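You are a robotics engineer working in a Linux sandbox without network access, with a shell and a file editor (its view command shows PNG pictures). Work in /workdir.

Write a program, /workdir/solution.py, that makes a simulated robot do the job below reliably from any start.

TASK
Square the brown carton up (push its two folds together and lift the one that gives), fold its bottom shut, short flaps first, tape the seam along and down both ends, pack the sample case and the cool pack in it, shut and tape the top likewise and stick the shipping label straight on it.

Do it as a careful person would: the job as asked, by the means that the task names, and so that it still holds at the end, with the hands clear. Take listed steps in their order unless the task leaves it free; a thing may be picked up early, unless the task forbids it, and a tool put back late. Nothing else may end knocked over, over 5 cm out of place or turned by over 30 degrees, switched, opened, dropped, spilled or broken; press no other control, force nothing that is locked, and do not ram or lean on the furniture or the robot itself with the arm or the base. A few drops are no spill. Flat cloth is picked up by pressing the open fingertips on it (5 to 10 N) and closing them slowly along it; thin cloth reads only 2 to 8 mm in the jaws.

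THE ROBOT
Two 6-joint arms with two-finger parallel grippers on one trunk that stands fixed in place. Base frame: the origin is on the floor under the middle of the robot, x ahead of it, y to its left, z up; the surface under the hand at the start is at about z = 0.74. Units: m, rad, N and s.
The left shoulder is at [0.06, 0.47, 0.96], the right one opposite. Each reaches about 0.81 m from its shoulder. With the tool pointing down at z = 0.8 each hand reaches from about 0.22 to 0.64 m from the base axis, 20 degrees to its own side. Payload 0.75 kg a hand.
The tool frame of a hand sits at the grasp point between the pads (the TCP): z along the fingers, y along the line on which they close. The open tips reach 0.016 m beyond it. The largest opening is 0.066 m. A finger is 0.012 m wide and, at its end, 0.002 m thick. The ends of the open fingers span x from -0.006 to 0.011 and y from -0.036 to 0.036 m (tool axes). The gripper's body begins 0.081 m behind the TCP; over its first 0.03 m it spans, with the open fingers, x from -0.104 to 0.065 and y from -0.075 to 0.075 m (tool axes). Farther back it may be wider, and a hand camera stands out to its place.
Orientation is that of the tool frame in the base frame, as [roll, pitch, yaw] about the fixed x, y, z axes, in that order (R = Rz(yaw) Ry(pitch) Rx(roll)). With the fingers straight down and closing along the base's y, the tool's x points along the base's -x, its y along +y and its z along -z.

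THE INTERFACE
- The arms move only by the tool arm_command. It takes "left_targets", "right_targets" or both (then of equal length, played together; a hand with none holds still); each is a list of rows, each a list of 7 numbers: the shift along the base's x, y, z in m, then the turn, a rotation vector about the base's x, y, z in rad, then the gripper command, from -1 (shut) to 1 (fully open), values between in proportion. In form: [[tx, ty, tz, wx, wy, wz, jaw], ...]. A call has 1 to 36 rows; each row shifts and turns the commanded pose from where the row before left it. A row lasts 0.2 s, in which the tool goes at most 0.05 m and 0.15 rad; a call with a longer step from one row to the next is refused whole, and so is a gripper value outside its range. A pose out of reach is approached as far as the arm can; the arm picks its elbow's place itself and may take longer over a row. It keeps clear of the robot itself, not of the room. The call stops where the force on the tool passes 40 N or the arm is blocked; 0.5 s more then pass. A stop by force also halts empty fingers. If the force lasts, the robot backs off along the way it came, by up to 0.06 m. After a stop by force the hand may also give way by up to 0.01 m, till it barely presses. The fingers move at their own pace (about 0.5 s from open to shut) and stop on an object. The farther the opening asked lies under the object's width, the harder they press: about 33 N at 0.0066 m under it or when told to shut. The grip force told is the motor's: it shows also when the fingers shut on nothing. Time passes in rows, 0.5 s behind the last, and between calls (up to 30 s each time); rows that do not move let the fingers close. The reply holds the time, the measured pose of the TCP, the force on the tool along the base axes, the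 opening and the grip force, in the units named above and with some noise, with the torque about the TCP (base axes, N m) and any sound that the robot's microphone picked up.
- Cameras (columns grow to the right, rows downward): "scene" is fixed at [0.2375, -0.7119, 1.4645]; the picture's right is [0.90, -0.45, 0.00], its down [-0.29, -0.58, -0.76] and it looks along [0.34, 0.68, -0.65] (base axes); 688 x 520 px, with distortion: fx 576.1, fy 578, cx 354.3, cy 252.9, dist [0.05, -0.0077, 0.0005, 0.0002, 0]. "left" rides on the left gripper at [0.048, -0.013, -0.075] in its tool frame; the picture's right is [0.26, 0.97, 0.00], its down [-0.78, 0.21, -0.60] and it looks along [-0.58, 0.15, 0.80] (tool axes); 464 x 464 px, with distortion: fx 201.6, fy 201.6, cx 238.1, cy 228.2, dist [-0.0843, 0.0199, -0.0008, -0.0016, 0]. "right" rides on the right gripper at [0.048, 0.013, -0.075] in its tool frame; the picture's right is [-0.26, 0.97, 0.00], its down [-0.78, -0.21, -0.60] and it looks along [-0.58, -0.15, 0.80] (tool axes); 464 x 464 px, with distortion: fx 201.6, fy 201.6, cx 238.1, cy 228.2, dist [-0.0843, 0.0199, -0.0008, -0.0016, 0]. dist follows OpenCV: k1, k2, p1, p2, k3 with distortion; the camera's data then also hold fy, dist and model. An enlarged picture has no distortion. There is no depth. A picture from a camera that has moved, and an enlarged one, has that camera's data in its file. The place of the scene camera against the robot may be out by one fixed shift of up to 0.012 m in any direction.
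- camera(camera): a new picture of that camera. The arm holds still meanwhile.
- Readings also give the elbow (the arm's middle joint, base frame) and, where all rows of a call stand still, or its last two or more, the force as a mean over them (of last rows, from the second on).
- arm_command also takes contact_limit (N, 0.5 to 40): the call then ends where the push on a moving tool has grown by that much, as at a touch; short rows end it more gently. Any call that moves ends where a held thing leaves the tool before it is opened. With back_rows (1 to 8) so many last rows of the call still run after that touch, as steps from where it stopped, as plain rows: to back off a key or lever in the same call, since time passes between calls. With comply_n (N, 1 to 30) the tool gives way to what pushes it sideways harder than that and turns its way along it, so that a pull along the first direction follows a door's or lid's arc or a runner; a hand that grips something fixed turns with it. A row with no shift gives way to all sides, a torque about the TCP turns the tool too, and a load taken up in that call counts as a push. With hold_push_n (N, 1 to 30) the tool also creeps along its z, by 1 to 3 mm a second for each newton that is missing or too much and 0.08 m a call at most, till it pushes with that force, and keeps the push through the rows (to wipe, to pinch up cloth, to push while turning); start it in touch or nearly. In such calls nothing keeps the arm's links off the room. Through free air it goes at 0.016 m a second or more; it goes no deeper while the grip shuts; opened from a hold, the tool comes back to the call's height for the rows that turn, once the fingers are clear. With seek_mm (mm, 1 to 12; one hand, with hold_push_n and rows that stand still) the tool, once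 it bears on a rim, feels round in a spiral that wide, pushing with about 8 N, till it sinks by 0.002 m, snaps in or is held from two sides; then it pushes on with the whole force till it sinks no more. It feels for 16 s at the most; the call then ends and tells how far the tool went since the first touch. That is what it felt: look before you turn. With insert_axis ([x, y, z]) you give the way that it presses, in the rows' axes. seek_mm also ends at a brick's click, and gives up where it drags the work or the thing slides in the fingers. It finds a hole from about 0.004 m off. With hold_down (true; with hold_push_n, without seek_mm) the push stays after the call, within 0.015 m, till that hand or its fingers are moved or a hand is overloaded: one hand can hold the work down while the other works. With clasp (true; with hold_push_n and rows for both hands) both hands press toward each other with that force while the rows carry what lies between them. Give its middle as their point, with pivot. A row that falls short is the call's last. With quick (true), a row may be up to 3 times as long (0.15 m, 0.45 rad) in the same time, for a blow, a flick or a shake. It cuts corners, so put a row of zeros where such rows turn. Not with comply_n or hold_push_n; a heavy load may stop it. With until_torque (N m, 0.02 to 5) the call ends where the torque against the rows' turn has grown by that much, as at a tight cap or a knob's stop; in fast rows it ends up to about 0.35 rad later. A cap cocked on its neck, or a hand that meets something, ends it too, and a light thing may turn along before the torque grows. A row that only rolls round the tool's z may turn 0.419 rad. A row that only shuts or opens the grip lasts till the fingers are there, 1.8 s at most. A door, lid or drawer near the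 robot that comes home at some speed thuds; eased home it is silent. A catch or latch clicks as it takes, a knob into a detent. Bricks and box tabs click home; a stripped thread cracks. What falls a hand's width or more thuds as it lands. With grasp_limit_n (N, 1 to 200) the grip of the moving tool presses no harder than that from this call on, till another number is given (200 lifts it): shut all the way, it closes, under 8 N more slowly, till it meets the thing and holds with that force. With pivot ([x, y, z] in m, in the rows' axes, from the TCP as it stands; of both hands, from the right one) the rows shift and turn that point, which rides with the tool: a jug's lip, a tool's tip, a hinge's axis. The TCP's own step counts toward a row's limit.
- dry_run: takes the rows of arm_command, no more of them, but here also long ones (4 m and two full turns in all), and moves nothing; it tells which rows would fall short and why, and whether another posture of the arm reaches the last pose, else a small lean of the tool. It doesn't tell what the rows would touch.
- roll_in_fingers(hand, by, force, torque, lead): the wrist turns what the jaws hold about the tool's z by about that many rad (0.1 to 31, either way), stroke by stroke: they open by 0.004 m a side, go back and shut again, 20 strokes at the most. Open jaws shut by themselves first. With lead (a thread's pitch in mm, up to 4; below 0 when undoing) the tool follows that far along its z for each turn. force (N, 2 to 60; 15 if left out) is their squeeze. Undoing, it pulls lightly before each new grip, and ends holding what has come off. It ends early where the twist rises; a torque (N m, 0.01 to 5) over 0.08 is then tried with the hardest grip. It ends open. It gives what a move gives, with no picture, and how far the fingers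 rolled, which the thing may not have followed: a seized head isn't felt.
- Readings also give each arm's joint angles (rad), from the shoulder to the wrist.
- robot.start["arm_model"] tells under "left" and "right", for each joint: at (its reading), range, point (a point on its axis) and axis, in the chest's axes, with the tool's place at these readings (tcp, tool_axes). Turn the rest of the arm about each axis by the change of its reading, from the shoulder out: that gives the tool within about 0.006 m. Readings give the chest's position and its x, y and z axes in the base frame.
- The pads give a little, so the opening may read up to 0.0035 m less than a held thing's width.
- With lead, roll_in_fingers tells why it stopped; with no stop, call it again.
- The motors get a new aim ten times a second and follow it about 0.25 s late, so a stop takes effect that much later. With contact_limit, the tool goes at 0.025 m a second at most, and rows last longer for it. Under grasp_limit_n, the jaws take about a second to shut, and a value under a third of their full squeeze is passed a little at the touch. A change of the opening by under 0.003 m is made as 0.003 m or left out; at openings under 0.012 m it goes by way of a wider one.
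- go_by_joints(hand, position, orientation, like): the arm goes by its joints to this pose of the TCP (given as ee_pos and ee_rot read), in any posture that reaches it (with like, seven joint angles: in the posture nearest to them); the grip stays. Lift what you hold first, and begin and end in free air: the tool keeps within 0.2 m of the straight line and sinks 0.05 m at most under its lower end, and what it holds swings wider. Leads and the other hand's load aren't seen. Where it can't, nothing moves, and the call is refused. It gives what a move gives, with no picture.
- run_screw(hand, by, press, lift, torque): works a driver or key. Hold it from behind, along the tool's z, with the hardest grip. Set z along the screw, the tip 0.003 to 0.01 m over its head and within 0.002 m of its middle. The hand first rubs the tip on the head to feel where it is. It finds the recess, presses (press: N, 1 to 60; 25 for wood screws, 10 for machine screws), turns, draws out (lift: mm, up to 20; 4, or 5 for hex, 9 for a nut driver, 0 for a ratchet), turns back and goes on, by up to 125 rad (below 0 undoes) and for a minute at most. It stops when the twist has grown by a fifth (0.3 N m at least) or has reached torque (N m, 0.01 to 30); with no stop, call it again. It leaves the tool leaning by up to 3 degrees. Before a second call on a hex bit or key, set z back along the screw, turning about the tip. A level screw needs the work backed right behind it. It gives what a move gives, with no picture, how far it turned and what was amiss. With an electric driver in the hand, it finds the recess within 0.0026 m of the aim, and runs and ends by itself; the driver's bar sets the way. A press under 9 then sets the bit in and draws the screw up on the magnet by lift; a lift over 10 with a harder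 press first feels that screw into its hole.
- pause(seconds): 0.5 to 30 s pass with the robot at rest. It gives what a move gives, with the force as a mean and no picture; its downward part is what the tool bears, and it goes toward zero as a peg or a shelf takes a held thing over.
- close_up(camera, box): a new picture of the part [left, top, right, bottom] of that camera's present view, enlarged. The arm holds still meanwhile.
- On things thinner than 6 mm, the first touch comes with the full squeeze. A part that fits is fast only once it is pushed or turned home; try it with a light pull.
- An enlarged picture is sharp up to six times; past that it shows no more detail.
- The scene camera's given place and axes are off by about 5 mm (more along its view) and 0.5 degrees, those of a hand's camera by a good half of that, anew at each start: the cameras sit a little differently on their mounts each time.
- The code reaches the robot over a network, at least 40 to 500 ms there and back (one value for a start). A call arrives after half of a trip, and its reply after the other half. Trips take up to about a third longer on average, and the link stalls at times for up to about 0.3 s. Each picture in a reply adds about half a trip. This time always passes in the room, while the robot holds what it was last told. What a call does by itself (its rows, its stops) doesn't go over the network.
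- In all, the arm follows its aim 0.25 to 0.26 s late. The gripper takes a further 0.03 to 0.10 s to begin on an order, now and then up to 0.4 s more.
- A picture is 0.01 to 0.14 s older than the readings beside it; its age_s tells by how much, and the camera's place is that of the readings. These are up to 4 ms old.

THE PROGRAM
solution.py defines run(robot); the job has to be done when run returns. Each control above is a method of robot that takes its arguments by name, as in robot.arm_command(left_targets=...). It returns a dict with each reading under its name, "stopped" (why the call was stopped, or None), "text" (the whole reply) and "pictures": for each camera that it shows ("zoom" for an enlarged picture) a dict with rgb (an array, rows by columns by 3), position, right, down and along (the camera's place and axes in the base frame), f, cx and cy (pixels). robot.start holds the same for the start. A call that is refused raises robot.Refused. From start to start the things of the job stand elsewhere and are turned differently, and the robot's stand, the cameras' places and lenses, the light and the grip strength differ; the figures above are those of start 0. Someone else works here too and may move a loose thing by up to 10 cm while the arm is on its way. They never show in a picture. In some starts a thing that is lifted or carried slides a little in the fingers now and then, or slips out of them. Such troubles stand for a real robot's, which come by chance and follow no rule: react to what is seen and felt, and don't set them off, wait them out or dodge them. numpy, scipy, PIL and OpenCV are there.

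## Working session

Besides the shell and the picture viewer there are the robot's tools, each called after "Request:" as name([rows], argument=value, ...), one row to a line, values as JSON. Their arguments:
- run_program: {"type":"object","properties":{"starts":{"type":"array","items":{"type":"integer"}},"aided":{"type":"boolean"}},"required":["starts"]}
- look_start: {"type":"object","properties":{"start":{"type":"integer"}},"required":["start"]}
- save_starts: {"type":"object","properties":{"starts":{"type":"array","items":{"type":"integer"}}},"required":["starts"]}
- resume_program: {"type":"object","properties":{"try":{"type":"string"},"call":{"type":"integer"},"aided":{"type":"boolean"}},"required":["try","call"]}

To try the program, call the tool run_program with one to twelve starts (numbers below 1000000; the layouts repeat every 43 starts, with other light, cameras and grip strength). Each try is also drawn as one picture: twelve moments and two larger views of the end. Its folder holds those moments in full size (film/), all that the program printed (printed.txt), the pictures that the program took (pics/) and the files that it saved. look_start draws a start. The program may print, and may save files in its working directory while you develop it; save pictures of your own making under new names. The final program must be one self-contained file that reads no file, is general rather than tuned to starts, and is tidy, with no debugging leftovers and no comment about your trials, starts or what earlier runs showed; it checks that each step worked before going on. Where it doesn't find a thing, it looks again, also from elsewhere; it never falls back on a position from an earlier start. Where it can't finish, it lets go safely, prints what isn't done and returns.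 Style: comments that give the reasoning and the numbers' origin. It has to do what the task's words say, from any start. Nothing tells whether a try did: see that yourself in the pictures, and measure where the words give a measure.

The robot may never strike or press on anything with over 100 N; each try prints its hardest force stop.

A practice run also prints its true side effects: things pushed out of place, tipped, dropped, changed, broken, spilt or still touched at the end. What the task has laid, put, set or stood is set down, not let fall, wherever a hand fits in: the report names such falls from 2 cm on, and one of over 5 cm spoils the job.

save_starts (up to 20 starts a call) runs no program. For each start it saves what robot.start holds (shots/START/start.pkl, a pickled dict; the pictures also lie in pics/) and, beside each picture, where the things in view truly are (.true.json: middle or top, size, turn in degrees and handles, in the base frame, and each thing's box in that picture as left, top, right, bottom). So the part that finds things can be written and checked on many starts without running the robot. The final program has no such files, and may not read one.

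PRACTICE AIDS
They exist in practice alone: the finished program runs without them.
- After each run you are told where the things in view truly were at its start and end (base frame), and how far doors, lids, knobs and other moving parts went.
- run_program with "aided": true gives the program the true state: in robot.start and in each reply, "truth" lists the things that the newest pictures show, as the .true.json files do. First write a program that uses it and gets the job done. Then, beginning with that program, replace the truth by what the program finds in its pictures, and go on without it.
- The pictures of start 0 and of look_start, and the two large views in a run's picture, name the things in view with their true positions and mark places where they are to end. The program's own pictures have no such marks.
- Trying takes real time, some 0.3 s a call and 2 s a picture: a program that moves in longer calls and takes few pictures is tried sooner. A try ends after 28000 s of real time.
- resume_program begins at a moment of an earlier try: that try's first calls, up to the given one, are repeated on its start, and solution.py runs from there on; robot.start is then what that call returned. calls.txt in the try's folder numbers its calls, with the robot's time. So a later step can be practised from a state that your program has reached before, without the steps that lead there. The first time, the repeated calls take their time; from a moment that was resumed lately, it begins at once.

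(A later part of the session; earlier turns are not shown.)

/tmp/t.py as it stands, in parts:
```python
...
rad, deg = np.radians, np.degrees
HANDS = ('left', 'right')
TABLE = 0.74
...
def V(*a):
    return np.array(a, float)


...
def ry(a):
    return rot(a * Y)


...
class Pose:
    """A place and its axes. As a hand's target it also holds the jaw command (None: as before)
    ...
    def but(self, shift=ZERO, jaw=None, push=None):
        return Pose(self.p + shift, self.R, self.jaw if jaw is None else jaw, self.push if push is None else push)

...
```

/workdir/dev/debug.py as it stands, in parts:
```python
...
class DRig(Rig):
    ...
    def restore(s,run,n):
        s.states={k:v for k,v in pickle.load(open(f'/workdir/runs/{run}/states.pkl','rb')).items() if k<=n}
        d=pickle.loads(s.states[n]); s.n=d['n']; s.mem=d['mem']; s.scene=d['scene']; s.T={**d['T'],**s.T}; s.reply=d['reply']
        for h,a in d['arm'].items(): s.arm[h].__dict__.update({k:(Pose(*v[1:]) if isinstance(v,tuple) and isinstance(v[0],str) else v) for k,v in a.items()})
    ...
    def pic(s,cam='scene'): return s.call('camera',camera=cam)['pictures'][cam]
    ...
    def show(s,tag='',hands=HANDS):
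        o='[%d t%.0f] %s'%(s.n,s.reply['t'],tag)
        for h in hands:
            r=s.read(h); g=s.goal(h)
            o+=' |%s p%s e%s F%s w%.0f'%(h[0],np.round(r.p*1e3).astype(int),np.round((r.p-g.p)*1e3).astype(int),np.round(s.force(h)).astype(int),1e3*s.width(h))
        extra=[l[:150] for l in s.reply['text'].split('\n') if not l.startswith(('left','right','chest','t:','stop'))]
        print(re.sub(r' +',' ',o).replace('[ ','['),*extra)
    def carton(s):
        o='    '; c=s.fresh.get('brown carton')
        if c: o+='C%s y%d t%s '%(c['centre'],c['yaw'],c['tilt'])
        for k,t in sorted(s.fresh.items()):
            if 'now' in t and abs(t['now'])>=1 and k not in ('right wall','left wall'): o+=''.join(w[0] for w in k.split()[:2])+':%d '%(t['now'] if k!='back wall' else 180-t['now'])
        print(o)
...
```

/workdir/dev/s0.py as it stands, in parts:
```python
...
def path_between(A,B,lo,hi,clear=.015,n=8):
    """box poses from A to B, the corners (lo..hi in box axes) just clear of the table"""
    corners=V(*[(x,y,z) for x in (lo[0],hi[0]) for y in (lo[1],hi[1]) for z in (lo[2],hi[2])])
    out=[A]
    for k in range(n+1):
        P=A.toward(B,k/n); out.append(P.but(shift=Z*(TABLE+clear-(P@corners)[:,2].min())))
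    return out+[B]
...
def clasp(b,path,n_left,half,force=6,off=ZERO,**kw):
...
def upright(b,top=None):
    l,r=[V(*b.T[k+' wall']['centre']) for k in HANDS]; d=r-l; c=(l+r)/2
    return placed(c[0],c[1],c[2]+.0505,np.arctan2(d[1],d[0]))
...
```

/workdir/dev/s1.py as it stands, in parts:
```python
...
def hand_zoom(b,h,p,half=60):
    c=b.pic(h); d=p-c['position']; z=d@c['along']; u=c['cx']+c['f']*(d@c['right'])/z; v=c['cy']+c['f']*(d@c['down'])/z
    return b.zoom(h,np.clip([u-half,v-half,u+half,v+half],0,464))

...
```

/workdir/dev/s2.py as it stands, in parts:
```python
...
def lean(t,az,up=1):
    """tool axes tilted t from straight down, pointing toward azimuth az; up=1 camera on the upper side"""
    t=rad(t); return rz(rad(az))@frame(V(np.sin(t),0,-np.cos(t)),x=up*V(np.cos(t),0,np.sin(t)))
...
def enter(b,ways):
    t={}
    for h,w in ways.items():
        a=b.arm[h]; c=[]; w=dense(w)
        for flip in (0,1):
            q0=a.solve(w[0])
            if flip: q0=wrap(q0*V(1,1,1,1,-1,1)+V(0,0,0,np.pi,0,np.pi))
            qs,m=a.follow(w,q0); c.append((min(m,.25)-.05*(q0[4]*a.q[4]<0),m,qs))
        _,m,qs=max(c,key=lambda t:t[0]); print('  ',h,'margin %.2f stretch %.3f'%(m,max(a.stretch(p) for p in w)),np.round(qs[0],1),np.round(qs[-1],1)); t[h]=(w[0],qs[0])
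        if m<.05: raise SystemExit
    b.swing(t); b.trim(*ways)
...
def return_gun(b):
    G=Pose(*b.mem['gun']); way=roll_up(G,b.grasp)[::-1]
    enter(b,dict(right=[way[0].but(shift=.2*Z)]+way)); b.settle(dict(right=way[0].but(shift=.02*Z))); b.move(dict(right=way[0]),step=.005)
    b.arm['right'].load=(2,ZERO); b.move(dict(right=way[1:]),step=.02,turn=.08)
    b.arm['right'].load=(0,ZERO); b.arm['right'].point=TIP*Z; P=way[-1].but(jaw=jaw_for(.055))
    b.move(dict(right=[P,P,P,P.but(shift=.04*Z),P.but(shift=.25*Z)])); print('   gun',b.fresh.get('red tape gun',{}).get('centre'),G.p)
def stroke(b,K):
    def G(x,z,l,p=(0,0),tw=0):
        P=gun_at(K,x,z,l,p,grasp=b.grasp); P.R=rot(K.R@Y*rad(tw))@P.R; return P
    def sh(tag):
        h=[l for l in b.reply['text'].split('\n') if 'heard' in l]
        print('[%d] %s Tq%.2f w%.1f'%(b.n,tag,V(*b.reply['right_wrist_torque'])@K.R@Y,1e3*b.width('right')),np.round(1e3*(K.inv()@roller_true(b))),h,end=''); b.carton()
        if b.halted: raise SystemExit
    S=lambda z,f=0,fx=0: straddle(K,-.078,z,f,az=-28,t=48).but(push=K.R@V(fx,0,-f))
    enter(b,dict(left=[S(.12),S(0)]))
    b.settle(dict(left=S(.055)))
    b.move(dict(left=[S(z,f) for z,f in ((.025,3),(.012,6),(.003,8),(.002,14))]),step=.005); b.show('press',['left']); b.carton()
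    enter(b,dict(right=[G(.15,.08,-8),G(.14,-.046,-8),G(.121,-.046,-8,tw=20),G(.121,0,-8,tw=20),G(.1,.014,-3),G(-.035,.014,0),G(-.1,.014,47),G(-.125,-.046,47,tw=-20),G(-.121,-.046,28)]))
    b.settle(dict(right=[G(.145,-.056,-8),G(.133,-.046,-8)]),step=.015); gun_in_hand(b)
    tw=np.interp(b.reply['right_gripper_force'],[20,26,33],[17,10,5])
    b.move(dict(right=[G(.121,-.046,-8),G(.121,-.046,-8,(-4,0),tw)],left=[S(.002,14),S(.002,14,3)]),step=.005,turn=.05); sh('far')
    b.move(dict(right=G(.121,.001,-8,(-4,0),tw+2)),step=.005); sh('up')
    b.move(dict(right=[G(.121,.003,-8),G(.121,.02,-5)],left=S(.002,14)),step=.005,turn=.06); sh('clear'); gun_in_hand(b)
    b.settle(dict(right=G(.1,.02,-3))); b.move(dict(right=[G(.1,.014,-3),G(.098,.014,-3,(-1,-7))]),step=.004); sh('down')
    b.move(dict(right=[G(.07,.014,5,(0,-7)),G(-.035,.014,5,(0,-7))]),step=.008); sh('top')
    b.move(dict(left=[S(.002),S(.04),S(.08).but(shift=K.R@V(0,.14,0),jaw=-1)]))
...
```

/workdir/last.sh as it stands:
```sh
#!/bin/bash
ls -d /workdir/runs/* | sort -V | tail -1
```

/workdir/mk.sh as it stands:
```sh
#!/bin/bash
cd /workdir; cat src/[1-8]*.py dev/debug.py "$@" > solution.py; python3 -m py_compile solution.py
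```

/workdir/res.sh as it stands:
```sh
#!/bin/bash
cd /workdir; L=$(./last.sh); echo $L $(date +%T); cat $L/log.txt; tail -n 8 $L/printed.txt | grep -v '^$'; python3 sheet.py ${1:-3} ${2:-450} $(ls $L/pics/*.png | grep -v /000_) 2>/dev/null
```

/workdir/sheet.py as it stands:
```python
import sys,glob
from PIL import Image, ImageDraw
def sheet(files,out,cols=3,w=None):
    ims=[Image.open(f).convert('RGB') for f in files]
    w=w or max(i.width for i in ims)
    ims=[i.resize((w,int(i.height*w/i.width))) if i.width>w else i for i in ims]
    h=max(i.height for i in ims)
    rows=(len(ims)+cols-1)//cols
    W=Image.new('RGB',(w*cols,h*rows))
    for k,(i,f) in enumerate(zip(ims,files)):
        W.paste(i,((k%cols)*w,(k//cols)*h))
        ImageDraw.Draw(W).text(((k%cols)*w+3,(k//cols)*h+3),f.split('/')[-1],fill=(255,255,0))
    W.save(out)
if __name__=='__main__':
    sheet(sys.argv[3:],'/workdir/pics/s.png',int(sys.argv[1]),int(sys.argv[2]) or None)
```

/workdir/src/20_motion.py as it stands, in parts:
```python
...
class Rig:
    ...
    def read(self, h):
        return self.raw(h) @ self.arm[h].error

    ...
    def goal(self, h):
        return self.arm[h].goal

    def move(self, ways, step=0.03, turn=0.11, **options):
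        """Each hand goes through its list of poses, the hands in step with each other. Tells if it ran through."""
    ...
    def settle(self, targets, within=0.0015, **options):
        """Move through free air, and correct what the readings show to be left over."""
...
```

```bash
cd /workdir; sed -i 's/if m<.05: raise SystemExit/if m<0: raise SystemExit/' dev/s2.py
python3 - <<'E'
import re
s=open('/workdir/dev/s2.py').read()
s=s.replace("def stroke(b,K):","def stroke(b,K,held=False):")
s=s.replace("""    enter(b,dict(left=[S(.12),S(0)]))
    b.settle(dict(left=S(.055)))
    b.move(dict(left=[S(z,f) for z,f in ((.025,3),(.012,6),(.003,8),(.002,14))]),step=.005); b.show('press',['left']); b.carton()
""","""    if not held:
      enter(b,dict(left=[S(.12),S(0)]))
      b.settle(dict(left=S(.055)))
      b.move(dict(left=[S(z,f) for z,f in ((.025,3),(.012,6),(.003,8),(.002,14))]),step=.005); b.show('press',['left']); b.carton()
""")
s=s.replace(",-8",",-6")
open('/workdir/dev/s2.py','w').write(s)
E
cat > dev/e29.py <<'E'
def main(b):
    b.restore('056_start24',87); b.grasp=Pose(*b.mem['grasp'])
    K=upright(b); print(K.p,deg(K.yaw))
    stroke(b,K,True); return_gun(b); b.pic()
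E
./mk.sh dev/s0.py dev/s1.py dev/s2.py dev/e29.py; grep -n "G(" dev/s2.py | head -5
```

```text
45:    def G(x,z,l,p=(0,0),tw=0):
56:    enter(b,dict(right=[G(.15,.08,-6),G(.14,-.046,-6),G(.121,-.046,-6,tw=20),G(.121,0,-6,tw=20),G(.1,.014,-3),G(-.035,.014,0),G(-.1,.014,47),G(-.125,-.046,47,tw=-20),G(-.121,-.046,28)]))
57:    b.settle(dict(right=[G(.145,-.056,-6),G(.133,-.046,-6)]),step=.015); gun_in_hand(b)
59:    b.move(dict(right=[G(.121,-.046,-6),G(.121,-.046,-6,(-4,0),tw)],left=[S(.002,14),S(.002,14,3)]),step=.005,turn=.05); sh('far')
60:    b.move(dict(right=G(.121,.001,-6,(-4,0),tw+2)),step=.005); sh('up')
```

Request:
resume_program(try="056_start24", call=87, aided=true)

```text
start 24: the program ran to its end; ended at 353 s after 34 calls; force stops 0; side effects: none; picture: runs/057_start24/film.png
truly, at the start (base frame, m): brown carton middle [0.367, -0.028, 0.742], turned -90.0 degrees; sample case middle [0.414, 0.22, 0.771], turned -90.0 degrees; brown carton inside top [0.322, -0.028, 0.816], turned -90.0 degrees; cool pack middle [0.31, 0.22, 0.761], turned -90.0 degrees; shipping label middle [0.536, 0.19, 0.815], turned -90.0 degrees; brown carton left wall middle [0.367, 0.005, 0.748], turned to 2.0 degrees (shut 90.0, open 0.0); brown carton left bottom flap middle [0.283, 0.005, 0.748], turned to 0.0 degrees (shut 90.0, open 0.0); brown carton front bottom flap middle [0.279, -0.028, 0.742], turned to 0.0 degrees (shut 90.0, open 0.0); brown carton back wall middle [0.367, -0.173, 0.751], turned to 178.0 degrees (shut 90.0, open 0.0); brown carton left top flap middle [0.451, 0.005, 0.748], turned to 0.0 degrees (shut 90.0, open 0.0); brown carton back bottom flap middle [0.279, -0.173, 0.751], turned to 0.0 degrees (shut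 90.0, open 0.0); brown carton front top flap middle [0.455, -0.028, 0.742], turned to 0.0 degrees (shut 90.0, open 0.0); brown carton back top flap middle [0.455, -0.173, 0.751], turned to 0.0 degrees (shut 90.0, open 0.0); cold goods tray middle [0.362, 0.22, 0.748], turned -90.0 degrees; label feeder middle [0.562, 0.19, 0.777], turned -90.0 degrees; red tape gun middle [0.407, -0.4, 0.769], turned 0.0 degrees
truly, at the end (base frame, m): brown carton middle [0.376, -0.195, 0.864], turned -9.0 degrees; sample case middle [0.414, 0.22, 0.771], turned -90.0 degrees; brown carton inside top [0.387, -0.122, 0.909], turned -9.0 degrees; cool pack middle [0.31, 0.22, 0.761], turned -90.0 degrees; brown carton back bottom flap middle [0.396, -0.085, 0.914], turned to 90.3 degrees (shut 90.0, open 0.0); brown carton back wall middle [0.401, -0.049, 0.864], turned to 91.0 degrees (shut 90.0, open 0.0); red tape gun middle [0.402, -0.39, 0.769], turned 13.0 degrees; brown carton right bottom flap middle [0.458, -0.133, 0.911], turned to 90.0 degrees (shut 90.0, open 0.0); brown carton left bottom flap middle [0.319, -0.112, 0.911], turned to 90.0 degrees (shut 90.0, open 0.0); brown carton front bottom flap middle [0.382, -0.159, 0.914], turned to 90.2 degrees (shut 90.0, open 0.0); brown carton right wall middle [0.494, -0.139, 0.864], turned to 89.0 degrees (shut 90.0, open 0.0); brown carton back top flap middle [0.401, -0.05, 0.776], turned to 2.0 degrees (shut 90.0, open 0.0); brown carton left wall middle [0.283, -0.105, 0.864], turned to 89.0 degrees (shut 90.0, open 0.0); label feeder middle [0.562, 0.19, 0.777], turned -90.0 degrees; brown carton front top flap middle [0.376, -0.195, 0.776], turned to 0.5 degrees (shut 90.0, open 0.0); cold goods tray middle [0.362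, 0.22, 0.748], turned -90.0 degrees
truly, parts that move: brown carton left wall turns from 90 (shut) to 0 (open) degrees: 2 at the start, 2 to 89.8 on the way, 89 at the end; brown carton left bottom flap turns from 90 (shut) to 0 (open) degrees: 0 at the start, 0 to 90 on the way, 90 at the end; brown carton front bottom flap turns from 90 (shut) to 0 (open) degrees: 0 at the start, 0 to 90.3 on the way, 90.2 at the end; brown carton back wall turns from 90 (shut) to 0 (open) degrees: 178 at the start, 90.2 to 178 on the way, 91 at the end; brown carton left top flap turns from 90 (shut) to 0 (open) degrees: 0 at the start, 0 to 0 on the way, -0 at the end; brown carton back bottom flap turns from 90 (shut) to 0 (open) degrees: 0 at the start, 0 to 90.3 on the way, 90.3 at the end; brown carton front top flap turns from 90 (shut) to 0 (open) degrees: 0 at the start, 0 to 0.5 on the way, 0.5 at the end; brown carton back top flap turns from 90 (shut) to 0 (open) degrees: 0 at the start, 0 to 4.7 on the way, 2 at the end
```

```bash
cd /workdir; ./res.sh 2 600
```

```text
/workdir/runs/057_start24 09:13:34
[ 0.3915 -0.119   0.9145] -8.623691954925965
   right margin 0.04 stretch 0.564 [0.3 0.6 0.9 1.5 1.2 1.7] [ 1.  -0.2  2.5  2.6  0.8 -0.1]
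   grasp [-43. -14.  -4.] [-0.2  1.1  0.3]
[92] far Tq-0.76 w25.3 [120.   2. -43.] ['heard: rip']    C[0.378, -0.193, 0.865] y-9 t90 bb:90 bt:4 bw:89 fb:90 lb:90 rb:90 
[93] up Tq-0.68 w25.4 [118.   4.   1.] ['heard: rip']    C[0.376, -0.193, 0.866] y-9 t90 bb:90 bt:4 bw:89 fb:90 lb:90 rb:90 
[94] clear Tq0.06 w21.8 [124.   7.  15.] []    C[0.376, -0.194, 0.864] y-9 t90 bb:90 bt:3 bw:89 fb:90 lb:90 rb:90 
   grasp [-50. -14.  -4.] [-0.5  2.5  1.4]
[98] down Tq0.33 w21.9 [90. -1. 13.] ['heard: rip']    C[0.376, -0.194, 0.864] y-9 t90 bb:90 bt:3 bw:89 fb:90 lb:90 rb:90 
[99] top Tq0.06 w21.8 [-36.  -0.  13.] ['heard: rip, rip, rip']    C[0.376, -0.194, 0.864] y-9 t90 bb:90 bt:3 bw:89 fb:90 lb:90 rb:90 
[101] edge Tq0.11 w21.8 [-90.  -3.  14.] ['heard: rip, rip, rip']    C[0.376, -0.195, 0.864] y-9 t90 bb:90 bt:2 bw:89 fb:90 lb:90 rb:90 
   left margin 0.51 stretch 0.543 [ 0.7  0.4  1.4  0.7  0.8 -1.1] [ 0.9  0.7  1.2  0.7  0.7 -1. ]
[107] edge2 Tq0.18 w21.8 [-99.  -4.  13.] []    C[0.376, -0.195, 0.864] y-9 t90 bb:90 bt:2 bw:89 fb:90 lb:90 rb:90 
[108] out Tq0.28 w21.8 [-140.    0.   22.] []    C[0.376, -0.195, 0.864] y-9 t90 bb:90 bt:2 bw:89 fb:90 lb:90 rb:90 
   grasp [-42. -16.  -6.] [-0.6  3.2  0.4]
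[109] near Tq0.91 w25.6 [-122.    1.  -15.] ['heard: rip']    C[0.376, -0.195, 0.864] y-9 t90 bb:90 bt:2 bw:89 fb:90 lb:90 rb:90 
[110] down Tq0.93 w26.1 [-124.    5.  -55.] ['heard: rip']    C[0.376, -0.195, 0.864] y-9 t90 bb:90 bt:2 bw:89 fb:90 lb:90 rb:90 
[111] ease Tq0.19 w26.1 [-160.    1.  -77.] []    C[0.376, -0.195, 0.864] y-9 t90 bb:90 bt:2 bw:89 fb:90 lb:90 rb:90 
[112] cut Tq0.22 w25.9 [-163.    4.  -63.] []    C[0.376, -0.195, 0.864] y-9 t90 bb:90 bt:2 bw:89 fb:90 lb:90 rb:90 
[113] off Tq0.13 w25.6 [-197.   13.   84.] ['heard: snap']    C[0.376, -0.195, 0.864] y-9 t90 bb:90 bt:2 bw:89 fb:90 lb:90 rb:90 
   grasp [-50. -13.  -5.] [ -0.4   7.5 -14. ]
   right margin 0.18 stretch 0.397 [-0.6  0.2  1.9  1.3  1.9 -0.3] [ 0.2  0.3  2.4 -0.   0.3 -0.1]
   gun [0.402, -0.39, 0.769] [ 0.407 -0.4    0.769]
```

View /workdir/pics/s.png

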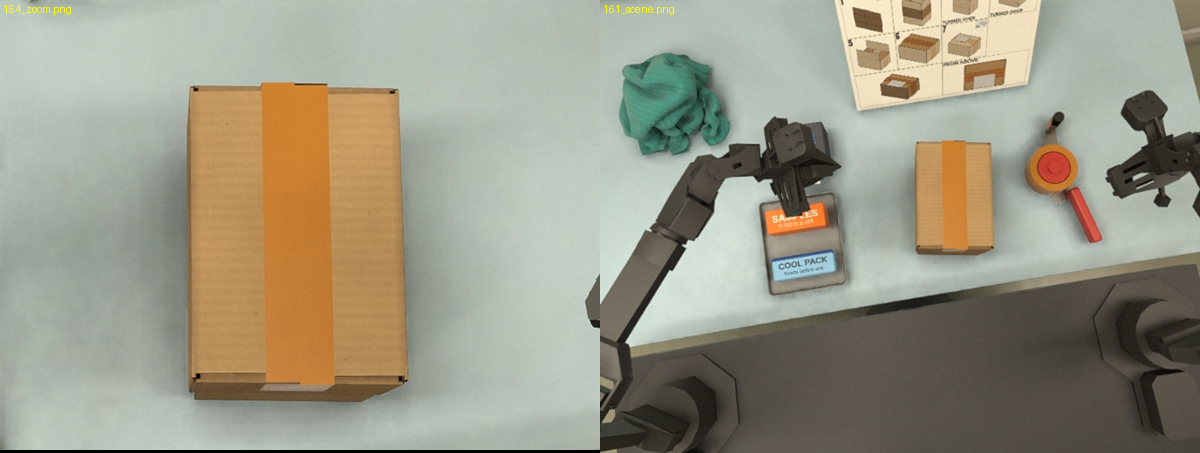

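View /workdir/runs/057_start24/film.png

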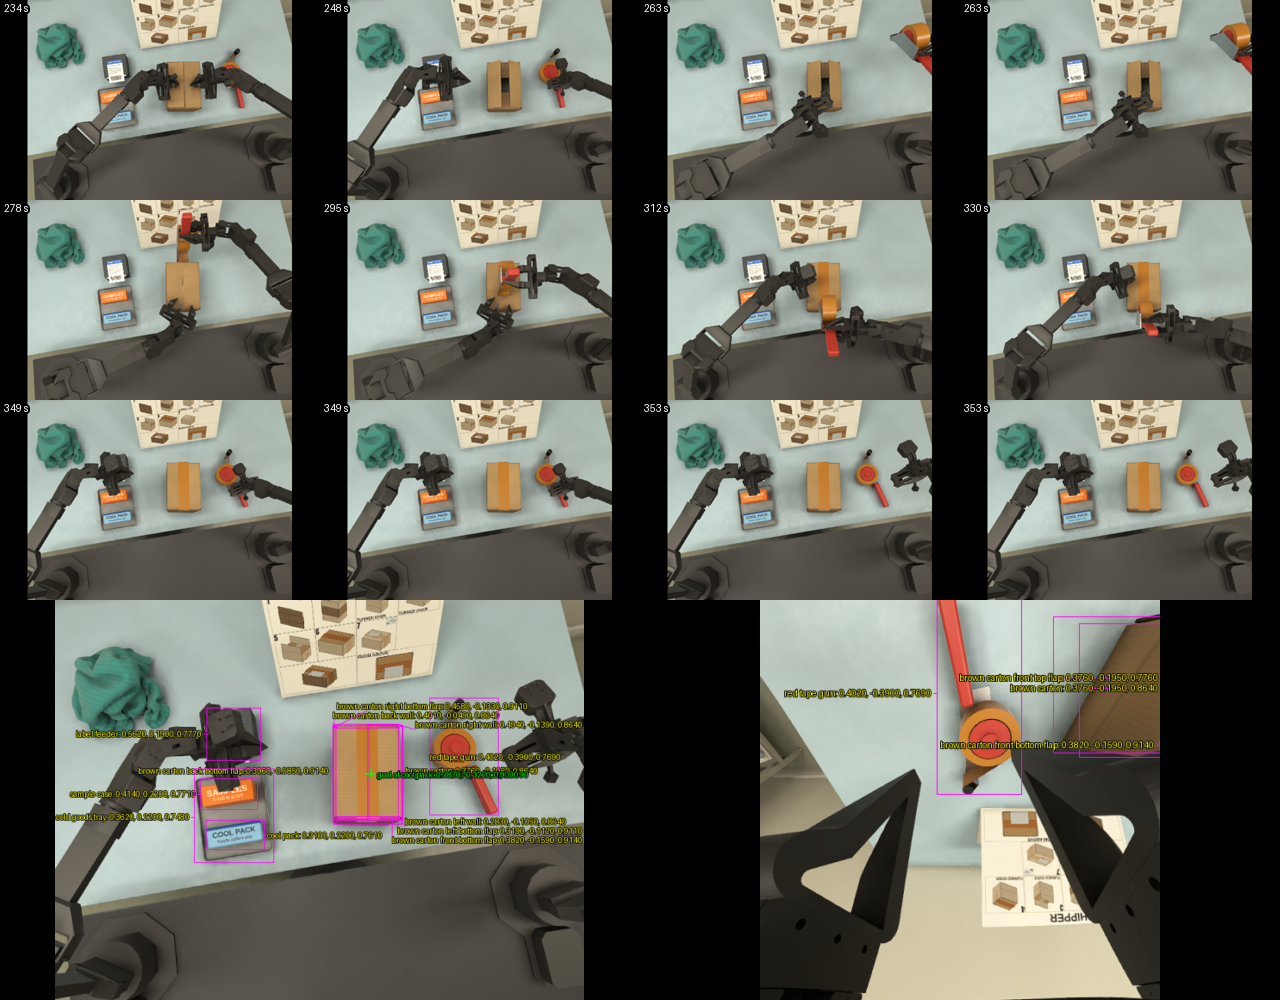

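```bash
cd /workdir; cat > dev/e30.py <<'E'
def look_at(p,t,az,d):
    # right tool pose whose camera (approx) looks at p from distance d along direction tilt t, azimuth az
    along=V(-.58,-.15,.80); cam=V(.048,.013,-.075)
    R=lean(t-36,az,1)
    return Pose(p-R@(cam+d*along),R,1)
def main(b):
    b.restore('057_start24',121)
    K=upright(b); print(K.p,deg(K.yaw))
    for p,az in ((K@V(-.109,0,-.03),50),(K@V(.109,0,-.03),115)):
        P=look_at(p,115,az,.2); print(P.p)
        try: enter(b,dict(right=[P.but(shift=.1*Z),P]))
        except SystemExit: continue
        b.move(dict(right=P)); hand_zoom(b,'right',p,80)
        b.move(dict(right=P.but(shift=.15*Z)))
E
./mk.sh dev/s0.py dev/s1.py dev/s2.py dev/e30.py; tail -3 runs/057_start24/calls.txt
```

```text
119 349.0 s arm_command
120 352.4 s arm_command
121 352.5 s camera
```

Request:
resume_program(try="057_start24", call=121, aided=true)

```text
start 24: the program ran to its end; ended at 383 s after 12 calls; force stops 0; side effects: none; picture: runs/058_start24/film.png
truly, at the start (base frame, m): brown carton middle [0.367, -0.028, 0.742], turned -90.0 degrees; sample case middle [0.414, 0.22, 0.771], turned -90.0 degrees; brown carton inside top [0.322, -0.028, 0.816], turned -90.0 degrees; cool pack middle [0.31, 0.22, 0.761], turned -90.0 degrees; shipping label middle [0.536, 0.19, 0.815], turned -90.0 degrees; brown carton left wall middle [0.367, 0.005, 0.748], turned to 2.0 degrees (shut 90.0, open 0.0); brown carton left bottom flap middle [0.283, 0.005, 0.748], turned to 0.0 degrees (shut 90.0, open 0.0); brown carton front bottom flap middle [0.279, -0.028, 0.742], turned to 0.0 degrees (shut 90.0, open 0.0); brown carton back wall middle [0.367, -0.173, 0.751], turned to 178.0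 degrees (shut 90.0, open 0.0); brown carton left top flap middle [0.451, 0.005, 0.748], turned to 0.0 degrees (shut 90.0, open 0.0); brown carton back bottom flap middle [0.279, -0.173, 0.751], turned to 0.0 degrees (shut 90.0, open 0.0); brown carton front top flap middle [0.455, -0.028, 0.742], turned to 0.0 degrees (shut 90.0, open 0.0); brown carton back top flap middle [0.455, -0.173, 0.751], turned to 0.0 degrees (shut 90.0, open 0.0); cold goods tray middle [0.362, 0.22, 0.748], turned -90.0 degrees; label feeder middle [0.562, 0.19, 0.777], turned -90.0 degrees; red tape gun middle [0.407, -0.4, 0.769], turned 0.0 degrees
truly, at the end (base frame, m): brown carton middle [0.376, -0.195, 0.864], turned -9.0 degrees; sample case middle [0.414, 0.22, 0.771], turned -90.0 degrees; brown carton inside top [0.387, -0.122, 0.909], turned -9.0 degrees; cool pack middle [0.31, 0.22, 0.761], turned -90.0 degrees; shipping label middle [0.536, 0.19, 0.815], turned -90.0 degrees; brown carton right bottom flap middle [0.458, -0.133, 0.911], turned to 90.0 degrees (shut 90.0, open 0.0); brown carton back bottom flap middle [0.396, -0.085, 0.914], turned to 90.3 degrees (shut 90.0, open 0.0); brown carton back wall middle [0.401, -0.049, 0.864], turned to 91.0 degrees (shut 90.0, open 0.0); brown carton front bottom flap middle [0.382, -0.159, 0.914], turned to 90.2 degrees (shut 90.0, open 0.0); brown carton right wall middle [0.494, -0.139, 0.864], turned to 89.0 degrees (shut 90.0, open 0.0); brown carton left bottom flap middle [0.319, -0.112, 0.911], turned to 90.0 degrees (shut 90.0, open 0.0); brown carton left wall middle [0.283, -0.105, 0.864], turned to 89.0 degrees (shut 90.0, open 0.0); label feeder middle [0.562, 0.19, 0.777], turned -90.0 degrees; brown carton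 right top flap middle [0.494, -0.139, 0.78], turned to -0.0 degrees (shut 90.0, open 0.0); cold goods tray middle [0.362, 0.22, 0.748], turned -90.0 degrees; carton leaflet middle [0.757, -0.16, 0.873], turned -90.0 degrees
truly, parts that move: brown carton left wall turns from 90 (shut) to 0 (open) degrees: 2 at the start, 2 to 89.8 on the way, 89 at the end; brown carton left bottom flap turns from 90 (shut) to 0 (open) degrees: 0 at the start, 0 to 90 on the way, 90 at the end; brown carton front bottom flap turns from 90 (shut) to 0 (open) degrees: 0 at the start, 0 to 90.3 on the way, 90.2 at the end; brown carton back wall turns from 90 (shut) to 0 (open) degrees: 178 at the start, 90.2 to 178 on the way, 91 at the end; brown carton left top flap turns from 90 (shut) to 0 (open) degrees: 0 at the start, 0 to 0 on the way, -0 at the end; brown carton back bottom flap turns from 90 (shut) to 0 (open) degrees: 0 at the start, 0 to 90.3 on the way, 90.3 at the end; brown carton front top flap turns from 90 (shut) to 0 (open) degrees: 0 at the start, -0.7 to 0.5 on the way, 0.5 at the end; brown carton back top flap turns from 90 (shut) to 0 (open) degrees: 0 at the start, 0 to 4.7 on the way, 2 at the end
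```

```bash
cd /workdir; ./res.sh 2 600
```

```text
/workdir/runs/058_start24 09:16:36
[ 0.3885 -0.122   0.9145] -9.153809453844344
[ 0.2486 -0.1696  0.9675]
   right margin 0.27 stretch 0.218 [ 1.2 -0.5  2.6 -2.3  0.4 -0.7] [ 1.2 -0.2  2.8 -2.8  0.9 -0.2]
[ 0.5413 -0.196   0.9675]
   right margin 0.20 stretch 0.591 [0.2 0.9 0.6 1.4 1.8 1.5] [0.2 1.  0.8 1.3 1.8 1.3]
```

View /workdir/pics/s.png

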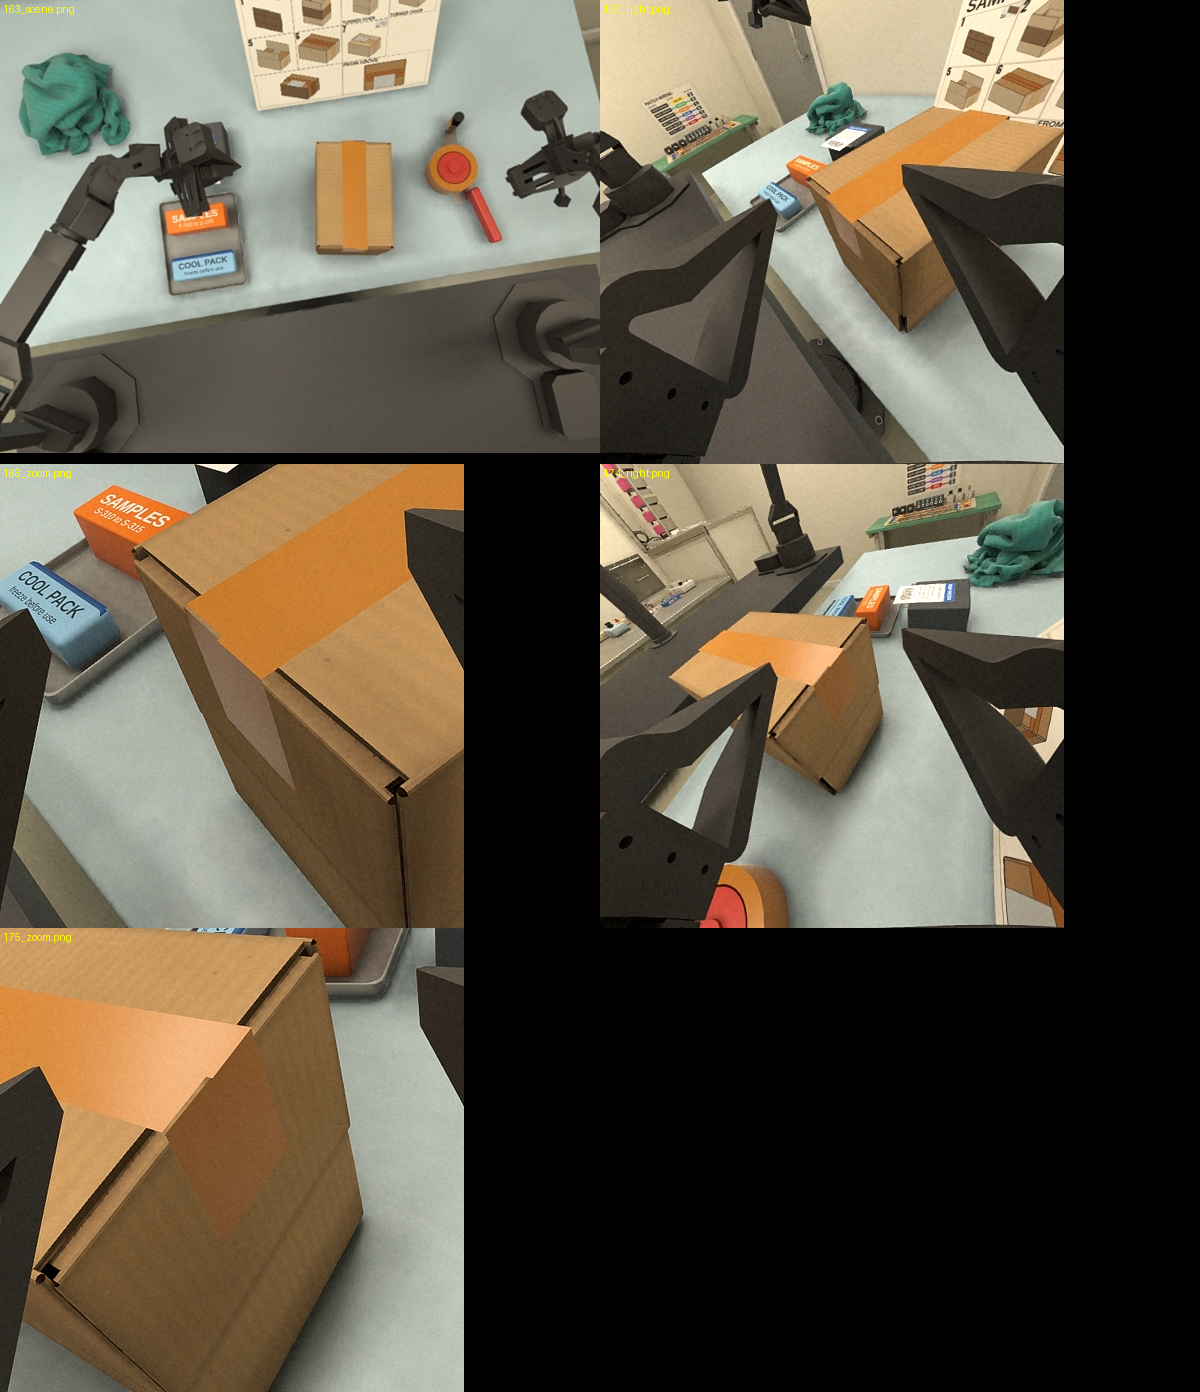

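```bash
cd /workdir
cat > dev/e31.py <<'E'
def main(b):
    b.restore('057_start24',121)
    K=upright(b); A=K.but(shift=-.0505*Z)
    lo,hi=V(-.109,-.076,-.1245),V(.109,.076,.054)
    B=Pose(V(.42,-.13,TABLE+.109),ry(rad(90))); C=Pose(V(.47,-.13,TABLE+.0555),ry(rad(180)))
    clasp(b,path_between(A,B,lo,hi),Y,.076,off=V(0,0,-.01)); b.pic('left')
    b.move({h:b.goal(h).but(shift=.1*Z) for h in HANDS}); b.pic()
    clasp(b,path_between(B,C,lo,hi),Y,.076,off=V(0,0,-.01))
    b.move({h:b.goal(h).but(shift=.1*Z) for h in HANDS}); b.pic(); b.carton()
E
./mk.sh dev/s0.py dev/s1.py dev/s2.py dev/e31.py
```

```text
(no output)
```

Request:
resume_program(try="057_start24", call=121, aided=true)

```text
start 24: the program ran to its end; ended at 394 s after 25 calls; force stops 0; side effects: none; picture: runs/059_start24/film.png
truly, at the start (base frame, m): brown carton middle [0.367, -0.028, 0.742], turned -90.0 degrees; sample case middle [0.414, 0.22, 0.771], turned -90.0 degrees; brown carton inside top [0.322, -0.028, 0.816], turned -90.0 degrees; cool pack middle [0.31, 0.22, 0.761], turned -90.0 degrees; shipping label middle [0.536, 0.19, 0.815], turned -90.0 degrees; brown carton left wall middle [0.367, 0.005, 0.748], turned to 2.0 degrees (shut 90.0, open 0.0); brown carton left bottom flap middle [0.283, 0.005, 0.748], turned to 0.0 degrees (shut 90.0, open 0.0); brown carton front bottom flap middle [0.279, -0.028, 0.742], turned to 0.0 degrees (shut 90.0, open 0.0); brown carton back wall middle [0.367, -0.173, 0.751], turned to 178.0 degrees (shut 90.0, open 0.0); brown carton left top flap middle [0.451, 0.005, 0.748], turned to 0.0 degrees (shut 90.0, open 0.0); brown carton back bottom flap middle [0.279, -0.173, 0.751], turned to 0.0 degrees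 (shut 90.0, open 0.0); brown carton front top flap middle [0.455, -0.028, 0.742], turned to 0.0 degrees (shut 90.0, open 0.0); brown carton back top flap middle [0.455, -0.173, 0.751], turned to 0.0 degrees (shut 90.0, open 0.0); cold goods tray middle [0.362, 0.22, 0.748], turned -90.0 degrees; label feeder middle [0.562, 0.19, 0.777], turned -90.0 degrees; red tape gun middle [0.407, -0.4, 0.769], turned 0.0 degrees
truly, at the end (base frame, m): brown carton middle [0.476, -0.205, 0.792], turned 179.0 degrees; sample case middle [0.414, 0.22, 0.771], turned -90.0 degrees; brown carton inside top [0.477, -0.13, 0.748], turned 179.0 degrees; cool pack middle [0.31, 0.22, 0.761], turned -90.0 degrees; shipping label middle [0.536, 0.19, 0.815], turned -90.0 degrees; brown carton front top flap middle [0.476, -0.204, 0.88], turned to 0.4 degrees (shut 90.0, open 0.0); brown carton back top flap middle [0.476, -0.056, 0.88], turned to 0.9 degrees (shut 90.0, open 0.0); brown carton back wall middle [0.476, -0.056, 0.792], turned to 91.0 degrees (shut 90.0, open 0.0); brown carton left top flap middle [0.583, -0.132, 0.876], turned to -0.0 degrees (shut 90.0, open 0.0); brown carton right top flap middle [0.369, -0.129, 0.876], turned to 0.0 degrees (shut 90.0, open 0.0); brown carton front bottom flap middle [0.477, -0.168, 0.742], turned to 90.2 degrees (shut 90.0, open 0.0); red tape gun middle [0.402, -0.39, 0.769], turned 13.0 degrees; brown carton back bottom flap middle [0.476, -0.093, 0.742], turned to 90.2 degrees (shut 90.0, open 0.0); brown carton left wall middle [0.583, -0.132, 0.792], turned to 89.0 degrees (shut 90.0, open 0.0); brown carton right wall middle [0.369, -0.129, 0.792], turned to 89.0 degrees (shut 90.0, open 0.0); brown carton left bottom flap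 middle [0.546, -0.132, 0.746], turned to 89.9 degrees (shut 90.0, open 0.0)
truly, parts that move: brown carton left wall turns from 90 (shut) to 0 (open) degrees: 2 at the start, 2 to 89 on the way, 89 at the end; brown carton left bottom flap turns from 90 (shut) to 0 (open) degrees: 0 at the start, 0 to 90 on the way, 89.9 at the end; brown carton front bottom flap turns from 90 (shut) to 0 (open) degrees: 0 at the start, 0 to 90.2 on the way, 90.2 at the end; brown carton back wall turns from 90 (shut) to 0 (open) degrees: 178 at the start, 91 to 178 on the way, 91 at the end; brown carton left top flap turns from 90 (shut) to 0 (open) degrees: 0 at the start, 0 to 0 on the way, -0 at the end; brown carton back bottom flap turns from 90 (shut) to 0 (open) degrees: 0 at the start, 0 to 90.3 on the way, 90.2 at the end; brown carton front top flap turns from 90 (shut) to 0 (open) degrees: 0 at the start, 0 to 0.5 on the way, 0.4 at the end; brown carton back top flap turns from 90 (shut) to 0 (open) degrees: 0 at the start, 0 to 2 on the way, 0.9 at the end
```

```bash
cd /workdir; ./res.sh 4 330
```

```text
/workdir/runs/059_start24 09:19:44
left [  0.224   0.28    0.07   35.    -10.     -1.      0.   ] [ 0.8   0.62  1.91  2.51  0.69 -0.68] [0.63 0.86 1.28 1.25 1.12 1.85]
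left [  0.18   0.2    0.08  40.   -10.    -1.     0.  ] [ 0.84  0.59  1.92  2.66  0.61 -0.78] [0.63 0.88 1.19 1.14 1.17 1.96]
right [ 0.29   0.304  0.079 40.     0.    -1.     0.   ] [ 0.41  0.21  2.65  2.59  0.86 -0.76] [0.12 0.68 1.66 0.96 1.51 1.64]
right [  0.275   0.378   0.075  40.    -10.     -1.      0.   ] [ 0.37  0.16  2.6   2.34  0.72 -0.42] [0.12 0.76 1.57 0.97 1.63 1.77]
[125 t361] pre |l p[397 -13 856] e[-1 1 -3] F[2 -4 -3] w0 |r p[365 -226 860] e[1 0 -1] F[-2 -1 -1] w0
[126 t362] clasped |l p[400 -25 860] e[4 4 1] F[-3 14 3] w0 |r p[369 -214 862] e[3 -3 1] F[-7 -12 5] w0
    C[0.382, -0.191, 0.864] y-11 t90 bb:90 bt:1 bw:89 fb:90 lb:90 rb:90 
[127 t366] mid |l p[408 -28 921] e[5 6 0] F[-4 12 1] w0 |r p[390 -216 928] e[0 1 -1] F[-6 -10 -1] w0
    C[0.396, -0.195, 0.919] y-6 t89 bb:90 bt:1 bw:89 fb:90 lb:90 rb:90 
[129 t369] end |l p[419 -34 859] e[4 3 2] F[-4 11 2] w0 |r p[416 -222 855] e[-1 1 -1] F[-5 -10 1] w0
    C[0.411, -0.201, 0.848] y86 t86 bb:90 bt:1 bw:89 fb:90 lb:89 rb:89 
[131 t371] open |l p[414 4 852] e[-1 2 -4] F[7 -5 -3] w0 |r p[416 -262 853] e[-1 0 -3] F[7 1 -4] w0
    C[0.412, -0.2, 0.848] y86 t89 bb:90 bt:1 bw:89 fb:90 lb:89 rb:89 
left [ -0.247   0.166   0.047  35.    -30.      1.      1.   ] [ 0.92  0.72  1.94 -0.07 -0.94 -1.32] [ 0.6   0.97  1.16 -1.94 -0.95  1.59]
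left [ -0.277   0.034   0.057  40.    -20.      1.      1.   ] [ 0.95  0.65  1.94  0.04 -0.74 -1.25] [ 0.59  1.06  0.93 -2.09 -1.13  1.89]
right [-0.01   0.436  0.057 40.    20.     1.     1.   ] [ 0.24  0.45  2.53 -0.72 -1.18 -1.12] [ 0.12  0.77  1.55 -2.18 -1.31  1.38]
right [-0.04   0.356  0.053 40.    10.     1.     1.   ] [ 0.23  0.37  2.51 -0.84 -1.01 -0.87] [ 0.11  0.85  1.43 -2.2  -1.44  1.55]
[138 t382] pre |l p[401 -23 851] e[0 0 0] F[-2 3 3] w0 |r p[401 -237 853] e[1 0 0] F[-1 -1 -5] w0
[139 t384] clasped |l p[400 -40 853] e[-1 -3 2] F[-3 12 4] w0 |r p[402 -221 854] e[1 1 1] F[-4 -10 0] w0
    C[0.418, -0.202, 0.848] y87 t89 bb:90 bt:1 bw:89 fb:90 
[140 t387] mid |l p[430 -40 884] e[-3 -2 -1] F[-4 10 2] w0 |r p[433 -219 890] e[-1 3 3] F[-5 -6 0] w0
    C[0.446, -0.203, 0.873] y180 t91 bb:90 bt:1 bw:89 fb:90 
[142 t391] end |l p[474 -39 813] e[1 -2 -2] F[-4 10 2] w0 |r p[474 -220 817] e[-1 2 2] F[-6 -8 1] w0
    C[0.475, -0.204, 0.796] y179 t90 bb:90 bw:89 fb:90 lb:89 rb:89 
[144 t393] open |l p[473 4 811] e[1 1 -4] F[7 -5 -4] w0 |r p[473 -261 816] e[-1 1 1] F[7 1 -4] w0
    C[0.476, -0.205, 0.792] y179 t90 bb:90 bw:89 fb:90 lb:89 rb:89 
    C[0.476, -0.205, 0.792] y179 t90 bb:90 bw:89 fb:90 lb:89 
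```

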